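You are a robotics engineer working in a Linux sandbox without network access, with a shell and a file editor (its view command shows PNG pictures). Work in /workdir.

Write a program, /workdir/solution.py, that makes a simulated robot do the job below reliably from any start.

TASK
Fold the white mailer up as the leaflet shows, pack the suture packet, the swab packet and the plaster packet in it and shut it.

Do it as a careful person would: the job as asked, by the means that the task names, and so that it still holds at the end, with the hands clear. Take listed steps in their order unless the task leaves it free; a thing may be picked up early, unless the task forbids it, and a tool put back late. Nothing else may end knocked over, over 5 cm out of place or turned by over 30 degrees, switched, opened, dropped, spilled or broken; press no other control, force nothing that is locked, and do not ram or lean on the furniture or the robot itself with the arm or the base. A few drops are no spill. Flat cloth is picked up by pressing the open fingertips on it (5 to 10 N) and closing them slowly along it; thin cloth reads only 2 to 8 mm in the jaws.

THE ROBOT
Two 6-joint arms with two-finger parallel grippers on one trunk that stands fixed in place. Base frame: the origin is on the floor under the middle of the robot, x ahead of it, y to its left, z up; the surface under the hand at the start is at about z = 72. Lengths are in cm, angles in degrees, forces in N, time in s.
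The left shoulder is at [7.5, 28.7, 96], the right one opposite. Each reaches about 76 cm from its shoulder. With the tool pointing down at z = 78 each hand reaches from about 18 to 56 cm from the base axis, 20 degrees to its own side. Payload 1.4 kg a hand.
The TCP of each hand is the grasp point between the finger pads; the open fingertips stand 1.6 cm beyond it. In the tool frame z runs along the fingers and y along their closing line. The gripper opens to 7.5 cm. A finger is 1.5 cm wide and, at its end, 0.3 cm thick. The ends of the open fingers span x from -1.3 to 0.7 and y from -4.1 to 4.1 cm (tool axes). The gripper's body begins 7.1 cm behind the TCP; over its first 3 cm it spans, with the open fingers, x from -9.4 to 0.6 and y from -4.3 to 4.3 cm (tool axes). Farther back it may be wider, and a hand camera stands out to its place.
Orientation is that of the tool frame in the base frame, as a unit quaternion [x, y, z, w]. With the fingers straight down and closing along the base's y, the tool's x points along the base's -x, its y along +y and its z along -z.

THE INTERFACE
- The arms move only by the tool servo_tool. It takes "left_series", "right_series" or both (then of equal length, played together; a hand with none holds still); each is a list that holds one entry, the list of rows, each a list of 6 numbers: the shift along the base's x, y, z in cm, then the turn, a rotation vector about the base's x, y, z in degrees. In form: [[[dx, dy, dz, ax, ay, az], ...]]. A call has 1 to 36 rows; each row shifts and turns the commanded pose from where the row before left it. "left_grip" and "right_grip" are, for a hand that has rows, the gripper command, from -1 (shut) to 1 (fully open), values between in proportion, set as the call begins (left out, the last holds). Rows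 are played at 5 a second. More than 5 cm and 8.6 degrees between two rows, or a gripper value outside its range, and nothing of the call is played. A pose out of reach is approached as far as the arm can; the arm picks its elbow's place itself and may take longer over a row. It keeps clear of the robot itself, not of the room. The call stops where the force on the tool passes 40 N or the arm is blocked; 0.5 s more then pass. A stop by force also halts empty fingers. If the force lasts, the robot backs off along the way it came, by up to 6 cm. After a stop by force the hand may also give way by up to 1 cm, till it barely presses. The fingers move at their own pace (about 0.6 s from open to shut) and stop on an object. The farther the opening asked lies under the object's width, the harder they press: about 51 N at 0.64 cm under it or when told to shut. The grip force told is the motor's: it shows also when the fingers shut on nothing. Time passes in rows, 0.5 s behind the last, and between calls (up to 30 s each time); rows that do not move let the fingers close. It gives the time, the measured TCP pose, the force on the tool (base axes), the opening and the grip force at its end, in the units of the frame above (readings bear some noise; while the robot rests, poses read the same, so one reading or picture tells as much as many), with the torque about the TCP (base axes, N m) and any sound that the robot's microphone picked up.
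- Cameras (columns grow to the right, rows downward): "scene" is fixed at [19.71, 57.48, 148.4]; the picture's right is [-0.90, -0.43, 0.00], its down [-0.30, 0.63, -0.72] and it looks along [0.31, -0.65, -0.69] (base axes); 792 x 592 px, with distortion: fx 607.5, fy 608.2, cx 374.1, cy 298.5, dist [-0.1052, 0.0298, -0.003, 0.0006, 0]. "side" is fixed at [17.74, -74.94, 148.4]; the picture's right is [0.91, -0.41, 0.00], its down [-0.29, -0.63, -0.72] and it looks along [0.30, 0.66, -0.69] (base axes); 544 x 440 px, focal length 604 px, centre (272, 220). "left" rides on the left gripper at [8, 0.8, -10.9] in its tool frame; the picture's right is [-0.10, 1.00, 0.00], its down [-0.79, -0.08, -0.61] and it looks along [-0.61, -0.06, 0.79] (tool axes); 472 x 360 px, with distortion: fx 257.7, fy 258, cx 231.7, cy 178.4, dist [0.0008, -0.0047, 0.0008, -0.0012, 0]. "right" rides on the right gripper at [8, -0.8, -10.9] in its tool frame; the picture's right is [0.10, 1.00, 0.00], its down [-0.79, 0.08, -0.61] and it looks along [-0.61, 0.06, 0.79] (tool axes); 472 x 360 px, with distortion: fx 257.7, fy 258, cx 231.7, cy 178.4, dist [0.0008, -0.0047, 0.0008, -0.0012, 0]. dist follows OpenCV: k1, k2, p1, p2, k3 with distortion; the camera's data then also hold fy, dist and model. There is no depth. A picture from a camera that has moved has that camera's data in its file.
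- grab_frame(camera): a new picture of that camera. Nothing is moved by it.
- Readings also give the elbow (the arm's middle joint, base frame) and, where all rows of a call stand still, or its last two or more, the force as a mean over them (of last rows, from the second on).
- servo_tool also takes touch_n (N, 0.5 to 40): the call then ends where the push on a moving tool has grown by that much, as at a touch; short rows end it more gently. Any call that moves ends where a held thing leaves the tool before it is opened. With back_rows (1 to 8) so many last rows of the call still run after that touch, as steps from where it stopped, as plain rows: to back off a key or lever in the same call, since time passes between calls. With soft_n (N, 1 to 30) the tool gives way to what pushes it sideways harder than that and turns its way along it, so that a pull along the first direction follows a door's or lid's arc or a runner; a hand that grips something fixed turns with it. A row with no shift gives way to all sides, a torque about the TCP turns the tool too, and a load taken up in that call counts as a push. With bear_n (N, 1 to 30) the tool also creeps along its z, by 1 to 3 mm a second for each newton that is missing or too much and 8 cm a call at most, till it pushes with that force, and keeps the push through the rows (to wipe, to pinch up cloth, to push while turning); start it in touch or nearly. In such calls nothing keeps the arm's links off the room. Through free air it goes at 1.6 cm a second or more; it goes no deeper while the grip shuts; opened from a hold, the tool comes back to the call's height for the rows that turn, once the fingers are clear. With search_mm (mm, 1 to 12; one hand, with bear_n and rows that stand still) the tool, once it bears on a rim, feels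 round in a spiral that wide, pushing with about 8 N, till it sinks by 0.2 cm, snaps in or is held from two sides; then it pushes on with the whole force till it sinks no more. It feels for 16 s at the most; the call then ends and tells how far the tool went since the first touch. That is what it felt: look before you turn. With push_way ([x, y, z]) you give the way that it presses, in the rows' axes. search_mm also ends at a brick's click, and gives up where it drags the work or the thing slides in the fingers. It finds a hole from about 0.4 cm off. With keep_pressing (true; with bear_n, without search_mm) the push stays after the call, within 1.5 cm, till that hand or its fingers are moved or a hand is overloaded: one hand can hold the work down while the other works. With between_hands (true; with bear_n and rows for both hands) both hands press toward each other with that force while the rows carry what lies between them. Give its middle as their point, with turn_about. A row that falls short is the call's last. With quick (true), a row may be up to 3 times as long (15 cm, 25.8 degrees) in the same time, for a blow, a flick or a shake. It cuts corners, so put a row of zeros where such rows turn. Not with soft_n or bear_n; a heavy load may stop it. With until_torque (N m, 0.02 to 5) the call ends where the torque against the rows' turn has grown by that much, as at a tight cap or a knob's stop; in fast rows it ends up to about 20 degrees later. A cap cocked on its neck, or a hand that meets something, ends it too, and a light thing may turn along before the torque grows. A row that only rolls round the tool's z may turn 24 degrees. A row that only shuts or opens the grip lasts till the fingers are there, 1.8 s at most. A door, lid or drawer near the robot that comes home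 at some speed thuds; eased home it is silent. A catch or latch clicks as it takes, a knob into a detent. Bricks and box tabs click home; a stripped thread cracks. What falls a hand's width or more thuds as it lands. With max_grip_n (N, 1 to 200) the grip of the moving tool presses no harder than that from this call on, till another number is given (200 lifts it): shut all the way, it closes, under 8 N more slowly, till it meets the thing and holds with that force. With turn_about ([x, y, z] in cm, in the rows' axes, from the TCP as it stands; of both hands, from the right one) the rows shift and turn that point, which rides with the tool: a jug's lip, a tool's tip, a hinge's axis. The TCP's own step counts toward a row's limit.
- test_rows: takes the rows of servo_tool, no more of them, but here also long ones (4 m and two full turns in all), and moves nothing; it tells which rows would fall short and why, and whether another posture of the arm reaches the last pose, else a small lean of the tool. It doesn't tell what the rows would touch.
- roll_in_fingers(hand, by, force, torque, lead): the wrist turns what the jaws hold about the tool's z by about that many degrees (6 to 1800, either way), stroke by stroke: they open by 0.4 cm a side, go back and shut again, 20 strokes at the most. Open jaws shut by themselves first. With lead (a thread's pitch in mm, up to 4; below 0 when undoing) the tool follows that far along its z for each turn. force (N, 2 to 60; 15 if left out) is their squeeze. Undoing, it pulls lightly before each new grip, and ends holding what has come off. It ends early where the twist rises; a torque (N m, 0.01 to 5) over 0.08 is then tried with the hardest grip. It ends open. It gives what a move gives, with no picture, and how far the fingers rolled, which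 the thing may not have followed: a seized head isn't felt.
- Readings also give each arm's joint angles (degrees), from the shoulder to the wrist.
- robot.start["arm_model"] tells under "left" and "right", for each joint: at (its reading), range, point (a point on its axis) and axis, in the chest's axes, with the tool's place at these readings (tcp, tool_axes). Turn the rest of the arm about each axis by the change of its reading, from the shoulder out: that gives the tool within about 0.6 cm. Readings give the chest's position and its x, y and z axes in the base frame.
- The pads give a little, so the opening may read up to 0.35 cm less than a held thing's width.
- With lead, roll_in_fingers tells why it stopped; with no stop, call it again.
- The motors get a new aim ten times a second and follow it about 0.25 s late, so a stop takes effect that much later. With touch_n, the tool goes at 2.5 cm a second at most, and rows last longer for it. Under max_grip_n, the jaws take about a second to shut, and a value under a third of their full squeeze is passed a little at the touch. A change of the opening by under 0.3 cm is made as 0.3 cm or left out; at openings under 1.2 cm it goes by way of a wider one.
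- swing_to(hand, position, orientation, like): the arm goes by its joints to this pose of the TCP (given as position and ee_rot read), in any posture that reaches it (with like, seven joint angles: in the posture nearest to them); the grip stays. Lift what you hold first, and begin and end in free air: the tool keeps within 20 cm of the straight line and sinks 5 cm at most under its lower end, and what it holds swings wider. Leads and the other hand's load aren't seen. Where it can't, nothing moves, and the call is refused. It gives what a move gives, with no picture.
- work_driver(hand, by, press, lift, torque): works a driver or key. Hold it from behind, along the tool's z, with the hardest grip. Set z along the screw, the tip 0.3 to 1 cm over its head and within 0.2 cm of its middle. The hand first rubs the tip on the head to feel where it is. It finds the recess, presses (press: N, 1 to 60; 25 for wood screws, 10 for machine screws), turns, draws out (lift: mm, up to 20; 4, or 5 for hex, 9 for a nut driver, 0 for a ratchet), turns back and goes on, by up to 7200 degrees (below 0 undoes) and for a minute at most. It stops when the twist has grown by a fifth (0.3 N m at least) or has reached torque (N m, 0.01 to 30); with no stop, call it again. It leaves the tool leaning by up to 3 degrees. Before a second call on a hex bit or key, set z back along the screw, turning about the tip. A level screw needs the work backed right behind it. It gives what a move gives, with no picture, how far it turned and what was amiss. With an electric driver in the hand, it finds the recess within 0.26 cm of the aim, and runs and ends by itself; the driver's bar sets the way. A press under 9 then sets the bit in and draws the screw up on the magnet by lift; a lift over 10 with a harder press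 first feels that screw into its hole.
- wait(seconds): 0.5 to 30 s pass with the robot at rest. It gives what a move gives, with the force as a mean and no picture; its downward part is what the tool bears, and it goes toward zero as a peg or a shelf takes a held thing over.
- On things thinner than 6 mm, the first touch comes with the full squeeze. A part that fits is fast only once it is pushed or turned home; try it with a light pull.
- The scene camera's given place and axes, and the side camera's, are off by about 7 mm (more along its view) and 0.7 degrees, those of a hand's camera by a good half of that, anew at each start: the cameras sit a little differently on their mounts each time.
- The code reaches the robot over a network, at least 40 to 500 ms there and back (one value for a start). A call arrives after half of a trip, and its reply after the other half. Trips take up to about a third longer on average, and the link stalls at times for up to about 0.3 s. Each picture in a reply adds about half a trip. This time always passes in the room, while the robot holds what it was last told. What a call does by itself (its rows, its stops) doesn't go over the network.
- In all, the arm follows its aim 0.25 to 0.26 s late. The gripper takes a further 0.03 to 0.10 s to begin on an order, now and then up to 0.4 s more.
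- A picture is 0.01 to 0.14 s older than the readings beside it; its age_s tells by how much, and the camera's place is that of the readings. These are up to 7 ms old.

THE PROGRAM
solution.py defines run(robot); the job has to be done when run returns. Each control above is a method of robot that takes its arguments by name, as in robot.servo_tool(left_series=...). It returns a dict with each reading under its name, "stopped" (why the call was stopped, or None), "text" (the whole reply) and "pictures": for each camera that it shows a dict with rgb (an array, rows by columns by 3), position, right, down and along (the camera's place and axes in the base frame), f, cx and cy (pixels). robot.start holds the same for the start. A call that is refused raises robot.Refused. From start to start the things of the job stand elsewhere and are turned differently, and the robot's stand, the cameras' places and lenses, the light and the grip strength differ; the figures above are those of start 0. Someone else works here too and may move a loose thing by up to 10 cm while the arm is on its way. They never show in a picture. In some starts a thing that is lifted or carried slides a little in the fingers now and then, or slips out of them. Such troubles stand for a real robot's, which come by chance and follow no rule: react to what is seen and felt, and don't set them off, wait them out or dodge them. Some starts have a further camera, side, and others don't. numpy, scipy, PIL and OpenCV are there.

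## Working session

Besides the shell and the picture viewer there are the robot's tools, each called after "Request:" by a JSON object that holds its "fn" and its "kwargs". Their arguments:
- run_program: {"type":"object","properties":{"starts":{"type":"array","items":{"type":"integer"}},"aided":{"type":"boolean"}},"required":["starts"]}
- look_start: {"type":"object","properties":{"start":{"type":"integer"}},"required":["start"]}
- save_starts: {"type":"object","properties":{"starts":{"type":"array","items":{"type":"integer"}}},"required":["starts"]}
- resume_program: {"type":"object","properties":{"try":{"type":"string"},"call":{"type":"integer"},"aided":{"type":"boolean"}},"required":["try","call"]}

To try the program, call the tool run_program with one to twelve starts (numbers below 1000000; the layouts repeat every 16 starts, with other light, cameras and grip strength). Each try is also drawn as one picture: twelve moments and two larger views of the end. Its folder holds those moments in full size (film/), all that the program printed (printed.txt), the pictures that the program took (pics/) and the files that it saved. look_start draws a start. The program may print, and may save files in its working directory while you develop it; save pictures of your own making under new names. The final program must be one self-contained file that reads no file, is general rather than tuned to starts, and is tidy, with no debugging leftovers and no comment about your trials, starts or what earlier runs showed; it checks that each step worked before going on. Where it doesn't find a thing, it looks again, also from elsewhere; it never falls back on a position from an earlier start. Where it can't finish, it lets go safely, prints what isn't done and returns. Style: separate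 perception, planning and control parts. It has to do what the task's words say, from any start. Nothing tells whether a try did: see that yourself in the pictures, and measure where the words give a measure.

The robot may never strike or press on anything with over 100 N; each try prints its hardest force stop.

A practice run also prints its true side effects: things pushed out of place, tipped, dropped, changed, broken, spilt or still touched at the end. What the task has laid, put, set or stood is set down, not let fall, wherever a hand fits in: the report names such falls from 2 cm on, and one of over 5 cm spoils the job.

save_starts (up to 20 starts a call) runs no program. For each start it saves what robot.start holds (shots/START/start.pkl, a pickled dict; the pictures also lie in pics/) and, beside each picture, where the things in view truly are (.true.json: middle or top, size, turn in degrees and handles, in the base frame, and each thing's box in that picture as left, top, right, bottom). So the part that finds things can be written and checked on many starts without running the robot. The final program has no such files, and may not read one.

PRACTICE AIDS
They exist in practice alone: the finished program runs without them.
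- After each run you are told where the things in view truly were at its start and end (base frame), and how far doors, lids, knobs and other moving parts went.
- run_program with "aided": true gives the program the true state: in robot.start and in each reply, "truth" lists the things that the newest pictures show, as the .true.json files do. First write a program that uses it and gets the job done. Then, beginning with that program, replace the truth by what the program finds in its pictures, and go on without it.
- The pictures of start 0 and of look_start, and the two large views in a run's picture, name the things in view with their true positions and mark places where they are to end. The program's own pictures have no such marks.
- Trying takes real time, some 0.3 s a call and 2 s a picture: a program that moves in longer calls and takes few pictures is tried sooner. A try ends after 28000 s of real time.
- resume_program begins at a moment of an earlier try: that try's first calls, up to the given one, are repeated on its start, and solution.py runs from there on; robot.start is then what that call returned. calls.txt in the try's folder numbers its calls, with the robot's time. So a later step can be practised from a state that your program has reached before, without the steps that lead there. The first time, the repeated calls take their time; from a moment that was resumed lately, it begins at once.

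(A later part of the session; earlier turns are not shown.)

```bash
cd /workdir; wc src/*; cat src/70_job*
```

```text
    77    241   2009 src/00_head.py
   134    656   5350 src/10_model.py
   160   1190   9250 src/20_arm.py
   263   1682  14223 src/30_see.py
   149   1026   8357 src/33_track.py
   126    835   7339 src/35_table.py
   358   2403  17765 src/40_plan.py
   196    999   9872 src/50_ctl.py
   447   2651  24739 src/60_moves.py
   377   1704  17891 src/70_job.py
  2287  13387 116795 total
# ======================================================================================
# The job
# ======================================================================================

SIDE_PIN = (0, 18, CARD), posture(90, 38), 22, OPEN     # on a side wall that still lies flat
FLOOR_PIN = (-1, 3.6, CARD), posture(90, 30, 8), 15
STEEP_PIN = (0, 4.2, CARD), posture(90, 13), 15         # clear of a side wall that is half raised
LIGHT_PIN = *FLOOR_PIN[:2], 12                          # leaves room under the force limit for the jolts of locking
SQUARE = np.array([88, 87.3])       # front and back wall: if they lean farther out, their ears bar a side wall


class Job(Moves):
    def __init__(self, robot):
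        super().__init__(robot)
        self.station = None     # the pose (x, y, yaw) in which the mailer is worked on
        self.bare = None        # the cells of the table's map on which a packet may be put
        self.packets = {packet.name: packet for packet in PACKETS}      # those outside the box
        self.put_aside = set()  # names of packets
        self.doubts = dict.fromkeys(SIDES, 3)       # goes that a side wall gets while its tabs aren't heard to click
        self.other_dips = cycle((0, -1, 1))         # so that a pinch that fails isn't repeated just so
        self.stirred = {}       # creases that were worked on since the last survey, and their likely folds

    def fold(self, name):
        return self.mailer.folds[name]

    def do(self):
        self.achieve("finding the blank", lambda: self.station is not None, self.get_bearings)
        for side in SIDES:
            self.work("creasing an inner wall", lambda: self.mailer.bend(side) > 15, self.crease_inner_wall, side, tries=5)
        self.work("raising the front wall", lambda: self.fold(FRONT) > 72, self.raise_front_wall)
        self.work("raising the back wall", lambda: self.fold(BACK) > 70, self.raise_back_wall, tries=5)
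        self.station[0] = max(self.station[0], LEAST_X)
        for side in SIDES:
            self.work("folding the ears in", lambda: not self.open_ears(side), self.fold_ears, side)
        for side in (RIGHT, LEFT):
            self.work("locking a side wall", lambda: self.is_seated(side), self.lock_side_wall, side, tries=6)
        for name in list(self.packets):
            self.work(f"packing the {name}", lambda: name not in self.packets, self.pack, name, tries=6)
        self.achieve("shutting the lid", self.is_shut, self.shut)

    def achieve(self, what, done, step, *arguments, tries=4):
        """Repeats a step till its result is seen."""
        for _ in range(tries):
            if done():
                return
            try:
                step(*arguments)
            except Trouble as trouble:
                print(f"{what}: {trouble}")
                self.recover()
        if not done():
            raise GiveUp(what)

    def work(self, what, done, step, *arguments, tries=4):
        """The same for a step that needs the mailer at the work place."""
        def in_place():
            self.lay_straight()
            step(*arguments)

        self.achieve(what, done, in_place, tries=tries)

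    def recover(self):
        if self.station is not None:
            self.back_off(*SIDES)
            try:
                self.survey(*SIDES)
            except Trouble as trouble:
                raise GiveUp("finding the mailer again") from trouble

    # ---- Looking

    def get_bearings(self):
        """Finds the blank, calibrates the arms and cameras on it, and chooses the work place."""
        crew = self.crew
        crew.swing(*map(parked, SIDES), openings=dict.fromkeys(SIDES, OPEN))
        blank = self.search_blank()
        views = [self.look_from(*calibration_looks(blank, side), parked(side)) for side in SIDES]
        self.mailer = calibrate_arms([crew.hands[side].arm for side in SIDES], views, blank)
        if self.mailer is None:
            raise Trouble("the hands' cameras disagree about the blank")
        for name in crew.fixed_cameras:
            view = crew.look(name)
            aim_roughly(view, self.mailer, 3.2)
            if fit_edges([view], self.mailer, (8, 5, 3, 3), camera=(1, 1)).support.sum() > 100:
                crew.fixed_poses[name] = view.position, view.axes
        views = self.look_over_table()
        self.bare = bare_table(views, self.mailer) | cells_under([packet.corners() for packet in self.known_packets()], 3)
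        edge = max(table_edge(view, self.mailer) for view in views)
        self.bare &= MAP_X > edge + 1
        self.station = np.array([np.clip(edge + HALF_DEPTH + 1, 36, 43), 0, 0])
        self.stand_by(*SIDES)
        self.survey(*SIDES)

    def search_blank(self):
        fits = [find_blank(self.crew.look(name)) for name in self.crew.fixed_cameras]
        if max(fit.support.sum() for fit in fits) < 120:
            fits += [find_blank(view) for side in SIDES for view in self.look_from(*table_looks(side))]
        best = max(fits, key=lambda fit: fit.support.sum())
        if best.support.sum() < 60:
            raise Trouble("the blank is not in sight")
        return best.mailer

    def look_over_table(self):
        """Notes where the packets are that can be seen from afar; gives the hands' views."""
        views = [view for side in SIDES for view in self.look_from(*table_looks(side))]
        fixed = [self.crew.look(name) for name in self.crew.fixed_poses]
        for name, packet in self.packets.items():
            found, _ = min((find_packet(view, packet) for view in views + fixed), key=lambda match: match[1])
            self.packets[name] = found or replace(packet, x=np.nan)
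        return views

    def survey(self, *sides):
        """Measures the mailer's place and folds with the cameras of these hands, which stand by."""
        views = [self.crew.look(side) for side in sides]
        fit = track_mailer(views, self.mailer, self.stirred)
        if fit.share < 0.62 and len(sides) > 1:
            views += self.look_from(*(second_look(facing_robot(self.mailer), side) for side in sides))
            self.stand_by(*sides)
            fit = track_mailer(views, self.mailer, self.stirred)
        if fit.share < 0.5:
            raise Trouble("the mailer is not seen clearly")
        self.mailer, self.stirred = fit.mailer, {}

    # ---- The packets

    def known_packets(self):
        return [packet for packet in self.packets.values() if not np.isnan(packet.x)]

    def reach_for(self, name):
        """Brings a hand over a packet, till its camera shows the packet where it was expected. Gives the grasp."""
        for _ in range(6):
            if np.isnan(self.packets[name].x):
                self.look_over_table()
            packet = self.packets[name]
            if np.isnan(packet.x):
                raise Trouble(f"the {name} is not in sight")
            side = LEFT if packet.y > 0 else RIGHT
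            arm = self.crew.hands[side].arm
            grasp = packet_grasp(arm, side, packet)
            if grasp is None:
                self.packets[name] = self.rake(side, packet)
                continue
            for height in (0, 9):
                found, misfit = find_packet(*self.look_from(raised(backed(grasp[0], 9), height)), packet)
                if found:
                    break
            self.packets[name] = found or replace(packet, x=np.nan)
            if found and np.hypot(found.x - packet.x, found.y - packet.y) < (1.5 if misfit < 0.3 else 0.7):
                if abs(wrapped(found.yaw - packet.yaw, 180)) < 12:
                    return moved_along(grasp[0], packet, found), grasp[1]
        raise Trouble(f"the {name} can't be reached")

    @contextmanager
    def carrying(self, name):
        """Holds a packet; if the way fails with the packet still in the fingers, it is put back."""
        grasp, pitch = self.reach_for(name)
        packet = self.packets[name]
        try:
            self.take_packet(packet, grasp)
            yield grasp, pitch
        except Trouble:
            if abs(self.crew.hands[grasp.side].opening - packet.width) < 0.8:
                self.crew.swing(raised(grasp, 9))
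                self.set_down(packet, grasp)
            raise

    def move_aside(self, name, needed):
        with self.carrying(name) as (grasp, pitch):
            side, packet = grasp.side, self.packets[name]
            others = [other for other in self.known_packets() if other.name != name]
            spot = packet_spot(self.crew.hands[side].arm, side, packet, pitch, needed, others, self.bare)
            self.set_down(packet, laid_down(side, spot, pitch))
            self.packets[name] = spot
            self.put_aside.add(name)
        self.crew.swing(parked(side))

    def pack(self, name):
        side, level = LEFT, CARD + PACKET_HEIGHT * (len(PACKETS) - len(self.packets))
        try:
            with self.carrying(name) as (grasp, pitch):
                side = grasp.side
                self.crew.follow(replace(raised(grasp, 9), pace=2))
                self.put_in(side, replace(self.packets[name], level=level), pitch)
        except Trouble as trouble:
            print(f"packing the {name}: {trouble}")
            self.recover()
        if shows_inside(self.look_inside(side), self.mailer, replace(self.packets[name], level=level)):
            del self.packets[name]
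        self.stand_by(*SIDES)
        self.survey(*SIDES)

    # ---- The work place

    def is_in_place(self):
        """The side walls are locked in a narrower range of places than the rest of the work needs."""
        x, y, yaw = self.mailer.pose - self.station
        slack = 1.7 if all(map(self.is_seated, SIDES)) else 1
        return self.fold(FRONT) > 55 and -1 < x < 1.6 * slack and abs(y) < 2.5 * slack and abs(wrapped(yaw)) < 5.5 * slack

    def lay_straight(self):
        self.achieve("laying the mailer straight", self.is_in_place, self.put_in_place, tries=24)

    def put_in_place(self):
        """One step toward the work place: the way is cleared, the front wall raised, and the mailer slid by that."""
        needed = needed_room(self.mailer, self.station)
        in_the_way = [name for name in self.packets if self.is_in_the_way(name, needed)]
        for name in in_the_way:
            self.achieve(f"moving the {name} aside", lambda: not self.is_in_the_way(name, needed), self.move_aside, name, needed)
        if not in_the_way:
            arms = {side: hand.arm for side, hand in self.crew.hands.items()}
            if self.fold(FRONT) > 55:
                way, arrived = slide_by_front_wall(arms, self.mailer, self.station)
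                self.make_room_for(way[0].side)
                self.slide(way, arrived)
            elif pinch := front_wall_pinch(arms, self.mailer):
                self.make_room_for(pinch.side)
                self.stirred[FRONT] = 23 if self.fold(FRONT) < 15 else 80
                self.pinch_fold(replace(pinch, dip=pinch.dip + next(self.other_dips)), self.fold(FRONT))
            else:
                side = LEFT if self.mailer.y > 0 else RIGHT
                self.make_room_for(side)
                self.drag(side, shift_into_reach(arms, self.mailer, self.station))
        self.stand_by(*SIDES)
        self.survey(*SIDES)

    def make_room_for(self, side):
        self.crew.swing(out_of_the_way(-side))

    def is_in_the_way(self, name, needed):
        packet = self.packets[name]
        return np.isnan(packet.x) or lies_in(packet, core(needed) if name in self.put_aside else needed)

    # ---- Folding

    def crease_inner_wall(self, side):
        """While the wall lies flat: bends it up a little, so that a finger gets under it later."""
        self.stirred[part(side, "inner wall")] = 22
        self.pinch_fold(Pinch(side, (0, 16.3), 180, 1, 6.2, pitch=(5, 10), most_inset=0.6, bite=12), self.mailer.bend(side))
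        self.survey(side)

    def push(self, side, way, name, likely):
        self.stirred[name] = likely
        self.push_along(*way(self.place(side)))
        self.survey(side)

    def raise_front_wall(self):
        with self.pinned(RIGHT, *SIDE_PIN):
            self.push(LEFT, front_wall_way, FRONT, 80)

    def raise_back_wall(self):
        with self.pinned(RIGHT, *SIDE_PIN):
            if self.fold(BACK) < 8:
                self.stirred[BACK] = 15
                self.pinch_fold(Pinch(LEFT, (HALF_DEPTH, 10.8), 90, 1, 6.0, tilt=42), self.fold(BACK))
                self.survey(LEFT)
            if self.fold(BACK) >= 8:
                self.push(LEFT, back_wall_way, BACK, 78)
        self.survey(*SIDES)

    def open_ears(self, side):
        return [name for name in ("front ear", "back ear") if self.fold(part(side, name)) < 66]

    def fold_ears(self, side):
        with self.pinned(-side, *(FLOOR_PIN if self.mailer.is_locked(-side) else SIDE_PIN)):
            for name in self.open_ears(side):
                self.push(side, front_ear_way if name == "front ear" else back_ear_way, part(side, name), 78)
        self.survey(*SIDES)

    def draw_walls_square(self, side):
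        """Has a hand hold the front and back walls upright by its side's ears. Lifts it again if that fails."""
        ears, outer = [part(side, "front ear"), part(side, "back ear")], part(-side, "outer wall")
        self.pin(-side, *STEEP_PIN)
        if not (hold_ears := self.draw_front_wall(side)):
            self.lift_off_ears(side)
        self.unpin(-side)
        if hold_ears:
            wall, opening = 84, EAR_SPAN
            self.push_along(*back_wall_upright_way(self.place(-side), min(self.fold(BACK) - 5, 55)),
                            meanwhile=partial(hold_ears, wall, opening))
            for _ in range(5):
                self.stirred.update({FRONT: 87, BACK: 87, outer: self.fold(outer), **dict.fromkeys(ears, 82)})
                self.survey(-side)
                short = np.maximum(SQUARE - [self.fold(FRONT), self.fold(BACK)], 0)
                if short.max() < 2.2:
                    return True
                if short.max() > 9 or opening < 4.5:
                    break
                short = np.minimum(short, 7)
                wall, opening = wall + short[0], opening - 0.107 * short.sum()
                hold_ears(wall, opening)
            self.lift_off_ears(side)
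        self.stirred.update({FRONT: 74, BACK: 68, **dict.fromkeys(ears, 76)})
        self.survey(-side)
        return False

    @contextmanager
    def walls_square(self, side):
        self.come_over_ears(side)
        with self.holding(side, self.let_go_of_ears):
            if not any(self.draw_walls_square(side) for _ in range(3)):
                raise Trouble("the walls don't come square")
            yield

    def raise_side_wall(self, side):
        with self.pinned(-side, *FLOOR_PIN):
            self.stirred.update({part(side, "outer wall"): 32, part(side, "inner wall"): self.fold(part(side, "inner wall"))})
            self.lift_side_wall(side)
        self.survey(*SIDES)

    def is_seated(self, side):
        return self.mailer.is_locked(side) and self.doubts[side] <= 0

    def lock_side_wall(self, side):
        outer, top, inner = (part(side, name) for name in ("outer wall", "wall top", "inner wall"))
        for other in SIDES:
            if self.fold(part(other, "outer wall")) < 20:
                self.work("folding the ears in", lambda: not self.open_ears(other), self.fold_ears, other)
        self.work("raising a side wall", lambda: self.fold(outer) > 18, self.raise_side_wall, side)
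        with self.pinned(-side, *LIGHT_PIN) if self.mailer.is_locked(-side) else self.walls_square(-side):
            locked = {outer: 90, top: 90, inner: 90}
            self.stirred.update(locked)
            self.roll_side_wall(side)
            self.mailer = self.mailer.with_folds({outer: 51, top: 42, inner: 66})   # unless it locks
            self.doubts[side] -= 1
            if self.seat_side_wall(side):
                self.mailer, self.stirred, self.doubts[side] = self.mailer.with_folds(locked), {}, 0
            self.stand_by(side)
        self.stirred.update({FRONT: 84, BACK: 84})
        self.survey(*SIDES)

    # ---- Shutting

    def is_shut(self):
        """The lid stays level only with its tuck flap inside."""
        return self.fold(BACK) + self.fold(LID) > 176

    def fold_wing(self, side):
        self.hold_lid(-side)
        self.stirred.update({LID: self.fold(LID), part(side, "lid wing"): 94})
        with self.holding(-side, lambda holder: self.let_go_of_lid(holder, self.fold(TUCK))):
            self.push_along(*wing_way(self.place(side)))
        self.survey(*SIDES)

    def fold_tuck_flap(self):
        self.pin_side_wall(RIGHT)
        with self.holding(RIGHT, self.let_go_of_side_wall):
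            self.hold_lid(LEFT)
            self.stirred.update({LID: 15, TUCK: 54})
            self.bend_tuck_flap(LEFT)
        self.survey(*SIDES)

    def shut(self):
        if self.fold(LID) < 55:
            self.lay_straight()
            for side in SIDES:
                self.work("folding a wing in", lambda: self.fold(part(side, "lid wing")) > 86, self.fold_wing, side)
            self.work("folding the tuck flap", lambda: self.fold(TUCK) > 40, self.fold_tuck_flap)
            self.stirred.update({LID: 91, TUCK: 90})
            self.pin_side_wall(RIGHT)
            with self.holding(RIGHT, self.let_go_of_side_wall):
                self.lower_lid(LEFT)
        else:
            self.stirred[LID] = 91
            self.come_onto_lid(LEFT)
        self.press_lid_home(LEFT)
        self.survey(*SIDES)


def run(robot):
    job = Job(robot)
    try:
        job.do()
        print("The mailer is folded, packed and shut.")
    except GiveUp as step:
        print(f"Not done: {step}, and what comes after it.")
    with suppress(Trouble):
        job.crew.swing(*map(parked, SIDES), openings=dict.fromkeys(SIDES, OPEN))
```

```bash
cd /workdir; cat src/60_moves*
```

```text
# ======================================================================================
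# Control: the moves of the hands on the mailer and the packets
# ======================================================================================

SIDE_WALL_U = -1.5      # where the fingers work on a side wall, clear of the standing lid
LID_V = -1.5            # ... and on the lid
LID_PITCH = 35          # of a hand at the standing lid, which is near the end of its reach
ROLLING = 3.2           # the opening of fingers that roll a side wall over


class Moves:
    def __init__(self, robot):
        self.crew = Crew(robot)
        self.mailer, self.pins = None, {}

    def place(self, side):
        return Place(self.mailer, side)

    def pinch_fold(self, pinch, now):
        """Rolls up a flap that is folded by `now`, without pulling on the rest of the blank."""
        crew, side, root = self.crew, pinch.side, pinch.root(now)
        hand, dip = crew.hands[side], pinch.dip if now < 5 else -1

        def pressing(share, opening, force=24, pace=STEADY, dip=0):
            return hand.eased(pinch.waypoint(self.mailer, root, share, opening, force, pace, dip))

        first = pressing(0, OPEN, 0, SLOW, dip)
        crew.swing(raised(first, 8), openings={side: OPEN})
        crew.approach(raised(first, 1.5))
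        crew.follow(first, replace(first, push=24 * DOWN))
        root[:2] = self.place(side).local(hand.point(first.at))[:2]
        crew.follow(pressing(0, OPEN - 0.6, pace=0.1, dip=dip), openings={side: 0},
                    max_grip_n=pinch.bite if now < 5 else 9, rest=3)
        if now < 20:
            crew.follow(pressing(0.5, hand.opening - 0.3), pressing(1, hand.opening - 0.8, 16))
        else:
            for share in (0.17, 0.33, 0.5, 0.67, 0.83, 1, 1, 1, 1, 1):
                narrower = max(hand.opening - 0.9, 0)
                crew.follow(pressing(share, max(hand.opening - 0.5, 0), 24 - 8 * share), openings={side: narrower}, max_grip_n=12)
        for share, force in ((0.9, 5), (0.7, 2), (0.4, 0)):
            wider = min(hand.opening + 2, OPEN)
            crew.follow(pressing(share, wider, force, 2), openings={side: wider}, max_grip_n=200)
            root += 0.3 * pinch.inward
        crew.follow(raised(pressing(0.2, OPEN, 0), 1.5), raised(pressing(0.1, OPEN, 0, 2), 9), openings={side: OPEN})
        self.stand_by(side)

    def stand_by(self, *sides):
        mailer = facing_robot(self.mailer, 8)
        self.crew.swing(*(standby(Place(mailer, side)) for side in sides), openings=dict.fromkeys(sides, OPEN))

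    def pin(self, side, point, turn, force=20, opening=0):
        """Holds the mailer down with the fingertips."""
        crew, at = self.crew, self.place(side)
        goal = at(point, turn, SLOW, at=lowest(turn))
        crew.swing(raised(goal, 12), openings={side: opening})
        crew.approach(replace(raised(goal, 1.5), pace=STEADY))
        crew.follow(goal, replace(goal, push=force * DOWN))
        self.pins[side] = point, turn, goal.at, force

    def unpin(self, side):
        _, turn, corner, _ = self.pins.pop(side)
        at = self.place(side)
        goal = at(at.local(self.crew.hands[side].point(corner)), turn, SLOW, at=corner)
        self.crew.follow(goal, raised(goal, 1.5), replace(raised(goal, 12), pace=FAST))
        self.stand_by(side)

    @contextmanager
    def holding(self, side, let_go):
        """While one hand holds, the other works. After trouble, that one backs off before the first lets go."""
        try:
            yield
        except Trouble:
            self.back_off(-side)
            raise
        finally:
            let_go(side)

    def pinned(self, side, *how):
        self.pin(side, *how)
        return self.holding(side, self.unpin)

    def push_along(self, there, back, meanwhile=lambda: None):
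        side = there[0].side
        self.crew.swing(there[0], openings={side: 0})
        self.crew.follow(*there, rest=4)
        meanwhile()
        self.crew.follow(*back)
        self.stand_by(side)

    def drag(self, side, shift):
        """Presses the fingertips on the middle of the flat blank and draws it along the table."""
        turn = posture(145)
        self.pin(side, MIDDLE, rotation([0, 0, -side * self.mailer.yaw]) @ turn, 10, OPEN)
        first = Waypoint(side, self.crew.hands[side].point(lowest(turn)), self.crew.hands[side].pose()[1],
                         9 * DOWN + 3 * unit(shift), lowest(turn), 0.8)
        last = replace(first, point=first.point + shift)
        self.mailer = self.mailer.moved_to(*self.mailer.pose + 0.8 * shift)
        self.crew.follow(first, last, replace(last, push=3 * DOWN))
        self.unpin(side)

    def look_from(self, *poses):
        """The views of the hands' cameras from these poses."""
        views = []
        for goal in poses:
            self.crew.swing(goal, openings={goal.side: OPEN})
            views.append(self.crew.look(goal.side))
        return views

    def come_over_ears(self, side):
        at = self.place(side)
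        self.crew.swing(at((-4, 19, 16), posture(180, 10, -30)), at((-2, 14, 11), EDGES_DOWN), openings={side: OPEN})

    def draw_front_wall(self, side):
        """Presses the edge of one finger on the front ear and draws the front wall upright by it.

        Gives a move that lays both fingers on the ears, or None if the finger has slipped off.
        """
        crew, at, hand, folds = self.crew, self.place(side), self.crew.hands[side], self.mailer.folds
        first, *way = (on_front_ear(at, *now) for now in np.linspace((folds[FRONT], folds[part(side, "front ear")]), (84, 84), 4))
        crew.approach(replace(first, point=first.point + at.axes @ [-1, 0, 2.2], pace=STEADY), raised(first, 1),
                      openings={side: EAR_SPAN}, max_grip_n=200)
        crew.follow(replace(first, push=at.axes @ [1.5, 0, 0]), replace(first, push=at.axes @ [3, 0, -8]))
        higher = np.clip(hand.point(first.at)[2] - first.point[2], -0.5, 0.5)
        if (hand.point(first.at) - first.point) @ at.axes[:, 0] < -0.9:
            return None
        crew.follow(*(replace(raised(goal, higher), push=at.axes @ push) for goal, push in zip(way, ([3, 0, -11], [2, 0, -14], [0, 0, -14]))))
        off = hand.point(first.at) - raised(way[-1], higher).point

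        def hold_ears(wall, opening):
            goal = raised(on_both_ears(at, wall, opening), higher)
            crew.follow(replace(goal, push=19 * DOWN), openings={side: opening}, max_grip_n=15)

        return hold_ears if off[2] > -0.7 and abs(off @ at.axes[:, 0]) < 1.4 else None

    def lift_off_ears(self, side):
        at, hand = self.place(side), self.crew.hands[side]
        goal = at(at.local(hand.point(EDGE)), EDGES_DOWN, SLOW, at=EDGE)
        self.crew.follow(goal, replace(raised(goal, max(TABLE_Z + 9 - goal.point[2], 0)), pace=0.7))

    def let_go_of_ears(self, side):
        at = self.place(side)
        self.lift_off_ears(side)
        self.crew.follow(at((-2, 14, 11), EDGES_DOWN, 2))
        self.crew.swing(at((-4, 19, 16), posture(180, 10, -30)))
        self.stand_by(side)

    def lift_side_wall(self, side):
        """Takes the inner wall by its faces and lifts it, which raises the outer wall."""
        crew, at = self.crew, self.place(side)
        outer, top, inner = (part(side, name) for name in ("outer wall", "wall top", "inner wall"))
        now, bent = self.mailer.folds[outer], self.mailer.bend(side)

        def at_wall(rise, bend, lever, gap=0.0, opening=0.0, pace=STEADY):
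            turn = posture(180, 28, max(rise + bend, 35) - 90)
            point = at.behind(inner, (SIDE_WALL_U, 16.3 + lever), gap, {outer: rise, top: 0, inner: bend})
            return at(np.maximum(point, [-np.inf, -np.inf, 0.7]), turn, pace, at=fingertip(turn, -1, opening))

        bend = max(bent, 35 - now)
        first = at_wall(now, bent, 8.5, 1.5, 3.2)
        crew.swing(raised(first, 6), openings={side: 3.2})
        crew.approach(raised(first, 1.5))
        crew.follow(first, at_wall(now, bent, 5.2, 1.2, 3.2), at_wall(now, bend, 4.5, 0, 3.2), at_wall(now, bend, 2.5, 0, 3.2))
        crew.follow(at_wall(now + 12, bend, 2.5, opening=0.3), openings={side: 0}, max_grip_n=12, rest=3)
        if crew.hands[side].opening < 0.1:
            raise Trouble("the inner wall is not between the fingers")
        most = np.clip(105 - bent, 50, 72)
        crew.follow(*(at_wall(rise, min(np.interp(rise, (15, most), (bend, max(bent, 20))), 112 - rise), 2.5, opening=0.3)
                      for rise in steps(min(now + 20, most), most, 10)))
        crew.follow(at_wall(40, max(bent, 15), 3.5, 0.5, 4), openings={side: 4}, max_grip_n=200)
        crew.follow(at_wall(40, max(bent, 15), 9, 1.5, 4, 2))
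        self.stand_by(side)

    def astride(self, side, v, z, force=0, pace=0.7):
        """Waypoint of fingers on both sides of a side wall."""
        return self.place(side)((SIDE_WALL_U, v, z), posture(180, 28), pace, force * DOWN)

    def on_outer_wall(self, side, v, z, lean, inward=0, down=0, pace=0.5, opening=ROLLING):
        """Waypoint of the lower one of two leaning fingers; the upper one reaches over the wall's top."""
        turn = posture(180, 28, -lean)
        return self.place(side)((SIDE_WALL_U, v, z), turn, pace, (0, -inward, -down), fingertip(turn, -1, opening))

    def roll_side_wall(self, side):
        """Pushes the outer wall upright and begins to roll the inner wall over the ears."""
        crew, at, leaning = self.crew, self.place(side), posture(180, 28, -58)
        outer, inner = part(side, "outer wall"), part(side, "inner wall")

        def behind(name, v, rise, finger, opening):
            return at(at.behind(name, (SIDE_WALL_U, v), 0.1, {outer: rise}), leaning, at=fingertip(leaning, finger, opening))

        if self.mailer.bend(side) > 80:
            now = self.mailer.folds[outer]
            up = [behind(outer, 14.5, rise, -1, ROLLING) for rise in steps(now, max(now, 80), 15)]
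            outside = replace(up[0], point=up[0].point + at.axes @ [0, 2.5, 0.5], pace=2)
            crew.swing(backed(outside, 5), openings={side: ROLLING})
            crew.approach(outside)
        else:
            up = [behind(inner, 18.5, rise, 1, ROLLING) for rise in (60, 75, 80)]
            outside = at((SIDE_WALL_U, 24.5, 3.3), leaning, 2)
            crew.swing(raised(outside, 8), openings={side: 0})
            crew.approach(outside)
            crew.follow(at((SIDE_WALL_U, 18.5, 1.4), leaning), *(behind(inner, 18.5, rise, 1, 0) for rise in (28, 45)))
        crew.follow(*up, self.on_outer_wall(side, 9.4, 5.2, 58, 2), openings={side: ROLLING}, rest=2, max_grip_n=200)

    def press_ridge(self, side, home):
        """The upper finger presses right on the wall's narrow top, so that its crease gives and not only the inner wall's.

        The hand rights itself as it presses, which makes the inner wall help.
        """
        crew, on_ridge = self.crew, self.on_outer_wall(side, 9.6, 3.6, 58, 0, 12)
        crew.follow(self.on_outer_wall(side, 9.6, 4.5, 58, 0, 6), on_ridge)
        _, v, z = self.place(side).local(crew.hands[side].point(on_ridge.at))
        for lean, opening, lower, force in ((58, ROLLING, 0.4, 28), (50, 2.7, 0.1, 27), (42, 2.2, -0.1, 26)):
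            with suppress(FellShort):
                crew.follow(self.on_outer_wall(side, v, z - lower, lean, 1.5, force, opening=opening), openings={side: opening})
            if crew.clicks >= home:
                break
        crew.follow(self.on_outer_wall(side, 9.5, 3.4, lean - 3, 0, 6, 2, opening))
        crew.follow(self.on_outer_wall(side, 9.6, 3, 25, 0, 2, STEADY), openings={side: ROLLING})

    def stroke_side_wall(self, side, opening, home):
        """Squeezes the two layers of a side wall together and slides down them, which draws the tabs into their slots.

        So light a squeeze comes out differently each time, and is taken anew till the fingers can slide with it.
        """
        crew, hand = self.crew, self.crew.hands[side]
        crew.follow(self.astride(side, 8.7, 1.6), openings={side: 2})
        for _ in range(5):
            crew.follow(self.astride(side, 9, 1.6), openings={side: 1.5})
            crew.grip(side, opening)
            if crew.clicks >= home:
                return
            if 7 < hand.squeeze < 18:
                break
            opening -= 0.04 * (hand.squeeze <= 7)
        with suppress(FellShort):
            crew.follow(hand.eased(self.astride(side, 9, 1.3, min(2 * hand.squeeze, 30)), 11.3), rest=3)
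        crew.follow(self.astride(side, 9, hand.point()[2] - TABLE_Z, 5))

    def seat_side_wall(self, side):
        """Works on a rolled side wall till its tabs click home. Tells whether both did."""
        crew, home = self.crew, self.crew.clicks + 2
        for attempt in range(3):
            if attempt:
                crew.follow(self.astride(side, 8.4, 2.2), openings={side: ROLLING})
                crew.follow(self.on_outer_wall(side, 9.6, 3.4, 25, 1, pace=STEADY), self.on_outer_wall(side, 9.4, 5, 58, 2, pace=STEADY))
            self.press_ridge(side, home)
            crew.follow(self.astride(side, 8.2, 1.6))
            for opening in (0.79, 0.76):
                if crew.clicks < home:
                    self.stroke_side_wall(side, opening, home)
            if crew.clicks >= home:
                break
        for opening, v in ((3.5, 8.7), (5.5, 8.5), (OPEN, 8.5)):
            crew.follow(self.astride(side, v, 2.8), openings={side: opening})
        crew.follow(self.astride(side, 8.5, 7), self.astride(side, 9, 11), self.astride(side, 14, 14, pace=FAST))
        return crew.clicks >= home

    def slide(self, way, arrived):
        """Takes the standing front wall between the fingers and slides the mailer along by it."""
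        crew, first, last = self.crew, way[0], way[-1]
        crew.swing(raised(first, 8), openings={first.side: 5})
        crew.approach(replace(backed(first, 4), pace=2), first)
        if not 0.1 < crew.grip(first.side, 0, 25) < 1:
            raise Trouble("the front wall is not between the fingers")
        self.mailer = arrived
        crew.follow(*(raised(goal, 0.2) for goal in way), last)
        crew.grip(first.side, 5, rest=2)
        crew.follow(backed(last, 4), replace(raised(last, 8), pace=FAST))

    def check_hold(self, side, packet):
        if abs(self.crew.hands[side].opening - packet.width) > 0.8:
            raise Trouble(f"the {packet.name} is not in the fingers")

    def take_packet(self, packet, grasp):
        crew = self.crew
        crew.approach(replace(backed(grasp, 3), pace=2))
        crew.follow(grasp)
        crew.grip(grasp.side, 0, 10)
        self.check_hold(grasp.side, packet)
        crew.follow(raised(grasp, 4))
        self.check_hold(grasp.side, packet)

    def set_down(self, packet, goal):
        crew = self.crew
        crew.approach(replace(raised(goal, 4), pace=2))
        self.check_hold(goal.side, packet)
        crew.follow(goal)
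        crew.grip(goal.side, OPEN, 10, rest=2)
        crew.follow(raised(goal, 3), replace(backed(goal, 9), pace=2))

    def rake(self, side, packet):
        """Draws a packet that is too far off toward the hand's shoulder."""
        x, y, _ = [packet.x, packet.y, 0] - self.crew.hands[side].arm.points[0]
        at, turn = Place(Mailer(packet.x, packet.y, np.degrees(np.arctan2(y, x))), side), posture(180, 44)
        far = max(at.local(corner)[0] for corner in packet.corners())
        behind, near = at((far + 2, 0, 0.8), turn), at((far - 9, 0, 0.8), turn)
        self.crew.swing(backed(raised(behind, 4), 8), raised(behind, 4), openings={side: 3})
        self.crew.follow(behind, near, raised(near, 8))
        x, y, _ = at((-9, 0, 0), turn).point
        return replace(packet, x=x, y=y)

    def put_in(self, side, packet, pitch):
        """Lays the packet that a hand holds into the box, at its level."""
        crew, at, turn = self.crew, self.place(side), posture(90, max(pitch, -5), 17)
        above = at((-1, 0.5, 11), turn, 2, at=PADS)
        crew.swing(at((-3, 27, 11), turn, at=PADS))
        self.check_hold(side, packet)
        crew.approach(above)
        self.check_hold(side, packet)
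        crew.follow(at((1.5 - 0.2 * packet.level, 0.5, 1.9 + packet.level), turn, at=PADS))
        crew.grip(side, packet.width + 0.8, 10, rest=2)
        crew.follow(replace(above, pace=STEADY))

    def look_inside(self, side):
        crew, at, turn = self.crew, self.place(side), posture(90, 13, 15)
        crew.follow(at((-1.5, 0.5, 12), turn, 2, at=PADS), openings={side: 5.5}, max_grip_n=200)
        view = crew.look(side)
        crew.follow(at((-3, 16, 14), turn, FAST, at=PADS))
        return view

    def on_tuck_flap(self, side, fold, lid=None, gap=0.0, v=2, push=(0, 0, 0), pace=STEADY):
        """Waypoint of fingers that hold the tuck flap from above, if it and the lid were folded so."""
        at, folds = self.place(side), self.mailer.folds
        lid = folds[LID] if lid is None else lid
        point = at.behind(TUCK, (23.7 + gap, v), -CARD / 2, {TUCK: fold, LID: lid})
        return at(point, posture(90, LID_PITCH, folds[BACK] + lid + fold - 90), pace, push)

    def hold_lid(self, side):
        """Comes to the tuck flap from the side, edge on, and grips it."""
        crew, now = self.crew, self.mailer.folds[TUCK]
        crew.swing(self.place(side)((0, 19, 22), posture(90, LID_PITCH)), self.on_tuck_flap(side, now, gap=2, v=15), openings={side: 5})
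        crew.approach(self.on_tuck_flap(side, now, gap=2, v=11.5))
        hold = self.on_tuck_flap(side, now)
        crew.follow(self.on_tuck_flap(side, now, gap=2, v=4, pace=1.5), hold)
        if crew.grip(side, 0, 40) < 0.1:
            raise Trouble("the tuck flap is not between the fingers")
        if (crew.hands[side].point() - hold.point) @ hold.turn[:, 2] > 1:
            raise Trouble("the fingers have sunk to the tuck flap's crease")
        crew.follow(replace(hold, push=8 * DOWN))

    def let_go_of_lid(self, side, fold, lid=None):
        crew = self.crew
        crew.follow(self.on_tuck_flap(side, fold, lid))
        crew.grip(side, 4.5, rest=2)
        crew.follow(self.on_tuck_flap(side, fold, lid, 2.5, 3), self.on_tuck_flap(side, fold, lid, 2.5, 16, pace=2))
        crew.swing(self.place(side)((-2, 19, 21), posture(90, LID_PITCH)))
        self.stand_by(side)

    def bend_tuck_flap(self, side):
        """With the tuck flap in the fingers: folds it, then eases the lid's stiff crease by leaning the lid forward."""
        now, lid = self.mailer.folds["tuck flap"], self.mailer.folds["lid"]
        self.crew.follow(*(self.on_tuck_flap(side, fold, np.interp(fold, (40, 120), (lid, -28)), push=np.interp(fold, (30, 60), (8, 2)) * DOWN)
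                           for fold in [*steps(now, 120, 10), 90, 65]))
        self.crew.follow(*(self.on_tuck_flap(side, 58 - 0.6 * fold, max(fold, lid), push=(-onward, 0, -4))
                           for fold, onward in ((0, 0), (10, 3), (20, 3), (30, 2), (38, 1))))
        self.let_go_of_lid(side, 56, max(16, lid))

    def on_side_wall(self, side, point, opening, push=(0, 0, 0), pace=SLOW):
        """Waypoint of the upper one of two leaning fingers."""
        turn = posture(180, 28, -50)
        return self.place(side)(point, turn, pace, push, fingertip(turn, 1, opening))

    def pin_side_wall(self, side):
        """Holds the box down with one fingertip on top of a side wall; the other one finds the wall's outer face."""
        crew, top = self.crew, np.array([1, 8.7, HEIGHT + CARD])
        crew.swing(self.on_side_wall(side, top + [0, 6, 5], 1.2), openings={side: 1.2})
        crew.approach(self.on_side_wall(side, top + [0, 1.2, 0.5], 1.2, pace=STEADY))
        crew.follow(self.on_side_wall(side, top, 1.2), self.on_side_wall(side, top, 1.2, (0, -1, -16)))

    def let_go_of_side_wall(self, side):
        """The wall is wedged between the fingers, so they stop pressing before they open, and open before they rise."""
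        crew = self.crew
        top = self.place(side).local(crew.hands[side].point(self.on_side_wall(side, np.zeros(3), 1.2).at))
        for opening, height, force in ((1.2, 0, 2), (2.7, 0.3, 0), (4.2, 0.5, 0)):
            crew.follow(self.on_side_wall(side, top + [0, 0, height], opening, force * DOWN, STEADY), openings={side: opening})
        crew.follow(*(self.on_side_wall(side, top + shift, 4.2, pace=pace)
                      for shift, pace in (([0, 0.6, 1.2], SLOW), ([0, 2.5, 3], STEADY), ([0, 7, 5], FAST))))
        self.stand_by(side)

    def on_lid(self, side, lid, lean, opening, gap=0.0, force=3):
        """Waypoint of the rear finger on the lid, if that leant by `lid` from the upright."""
        at, turn = self.place(side), posture(90, LID_PITCH, lean)
        point = at.behind("lid", (17.5, LID_V), gap, {"lid": lid + 90 - self.mailer.folds["back wall"]})
        return at(point, turn, 0.6, force * DOWN, fingertip(turn, -1, opening))

    def lower_lid(self, side, radius=9.55):
        """One finger keeps the tuck flap bent just enough to pass the front wall while the other brings the lid down."""
        crew, at, hand = self.crew, self.place(side), self.crew.hands[side]
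        back = self.mailer.folds["back wall"] - 90
        now, bent = back + self.mailer.folds["lid"], self.mailer.folds["tuck flap"]
        hinge = at.behind("lid", (11.72, LID_V), -CARD / 2, {})

        def polar(which):
            u, _, z = at.local(hand.point(fingertip(hand.pose()[1], which, hand.opening) * [1, side, 1])) - hinge
            return np.hypot(u, z), np.degrees(np.arctan2(-u, z))

        turn, widest = posture(90, LID_PITCH), 5.8
        over = [at(at.behind("tuck flap", (26.4, LID_V), 0, {"tuck flap": fold, "lid": now - back + 0.15 * (fold - bent)}),
                   turn, 0.6, rotation([0, -30, 0]) @ [0, 0, -2], fingertip(turn, 1, widest)) for fold in steps(bent, 108, 12)]
        first = replace(over[0], push=np.zeros(3))
        crew.swing(replace(first, point=first.point + at.axes @ [0, 12, 2.5]), openings={side: widest})
        crew.approach(replace(raised(first, 2), pace=2))
        crew.follow(first, *over[1:])
        inward, onward = 2.3, 1.5
        for angles in ((52, 60, 68, 75, 81, 85, 85), (75, 70, 70, 81, 85, 85)):
            for angle in angles:
                turn, about_hinge = posture(90, LID_PITCH, np.clip(angle - 66, 0, 14)), rotation([0, -angle, 0])
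                opening = max(hand.opening - 0.4, 4.4)
                crew.follow(at(hinge + about_hinge @ [0, 0, radius], turn, 0.7, about_hinge @ [-onward, 0, -inward],
                               fingertip(turn, 1, opening)), openings={side: opening})
                distance, reached = polar(1)
                inward = np.clip(inward + 1.2 * (distance - radius) - 0.15, -1, 4.5)
                onward = np.clip(onward + 0.3 * (angle - reached), 0, 7)
            if polar(-1)[1] > 61:
                break
            radius, inward, onward = radius - 0.5, inward + 0.5, 1.5
        else:
            raise Trouble("the lid does not come down")
        crew.follow(self.on_lid(side, 71, 14, 5.4, force=6), openings={side: 5.4})
        crew.follow(self.on_lid(side, 74, 3, 6, force=6), self.on_lid(side, 78, 0, 7, force=6), openings={side: 7})

    def come_onto_lid(self, side):
        goal = self.on_lid(side, self.mailer.folds[BACK] + self.mailer.folds[LID] - 90, 0, 7, force=0)
        self.crew.swing(raised(goal, 8), openings={side: 7})
        self.crew.follow(goal)

    def press_lid_home(self, side):
        shut = self.on_lid(side, 90, 0, 7)
        self.crew.follow(shut, replace(shut, push=12 * DOWN), rest=3)
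        self.crew.follow(shut, self.on_lid(side, 90, 0, 7, 2, 0), replace(self.on_lid(side, 90, 0, 7, 10, 0), pace=2))
        self.stand_by(side)

    def back_off(self, *sides):
        """Lets go of whatever these hands hold or press, and takes them up and out of the way."""
        for side in sides:
            hand = self.crew.hands[side]
            hand.forget_plan()
            here = Waypoint(side, hand.point(), hand.pose()[1], np.zeros(3), TIP, STEADY)
            clear = backed(here, 4)
            clear = replace(raised(clear, max(TABLE_Z + 14 - clear.point[2], 0)), pace=2)
            opening = min(hand.opening + 2.5, OPEN)
            for goal in (here, backed(here, 4), clear) if here.point[2] < TABLE_Z + 16 else ():
                with suppress(Trouble):
                    self.crew.follow(goal, openings={side: opening}, max_grip_n=200)
        for side in sorted(sides, key=lambda side: -side * self.crew.hands[side].point()[1]):
            with suppress(Trouble):
                self.stand_by(side)
```

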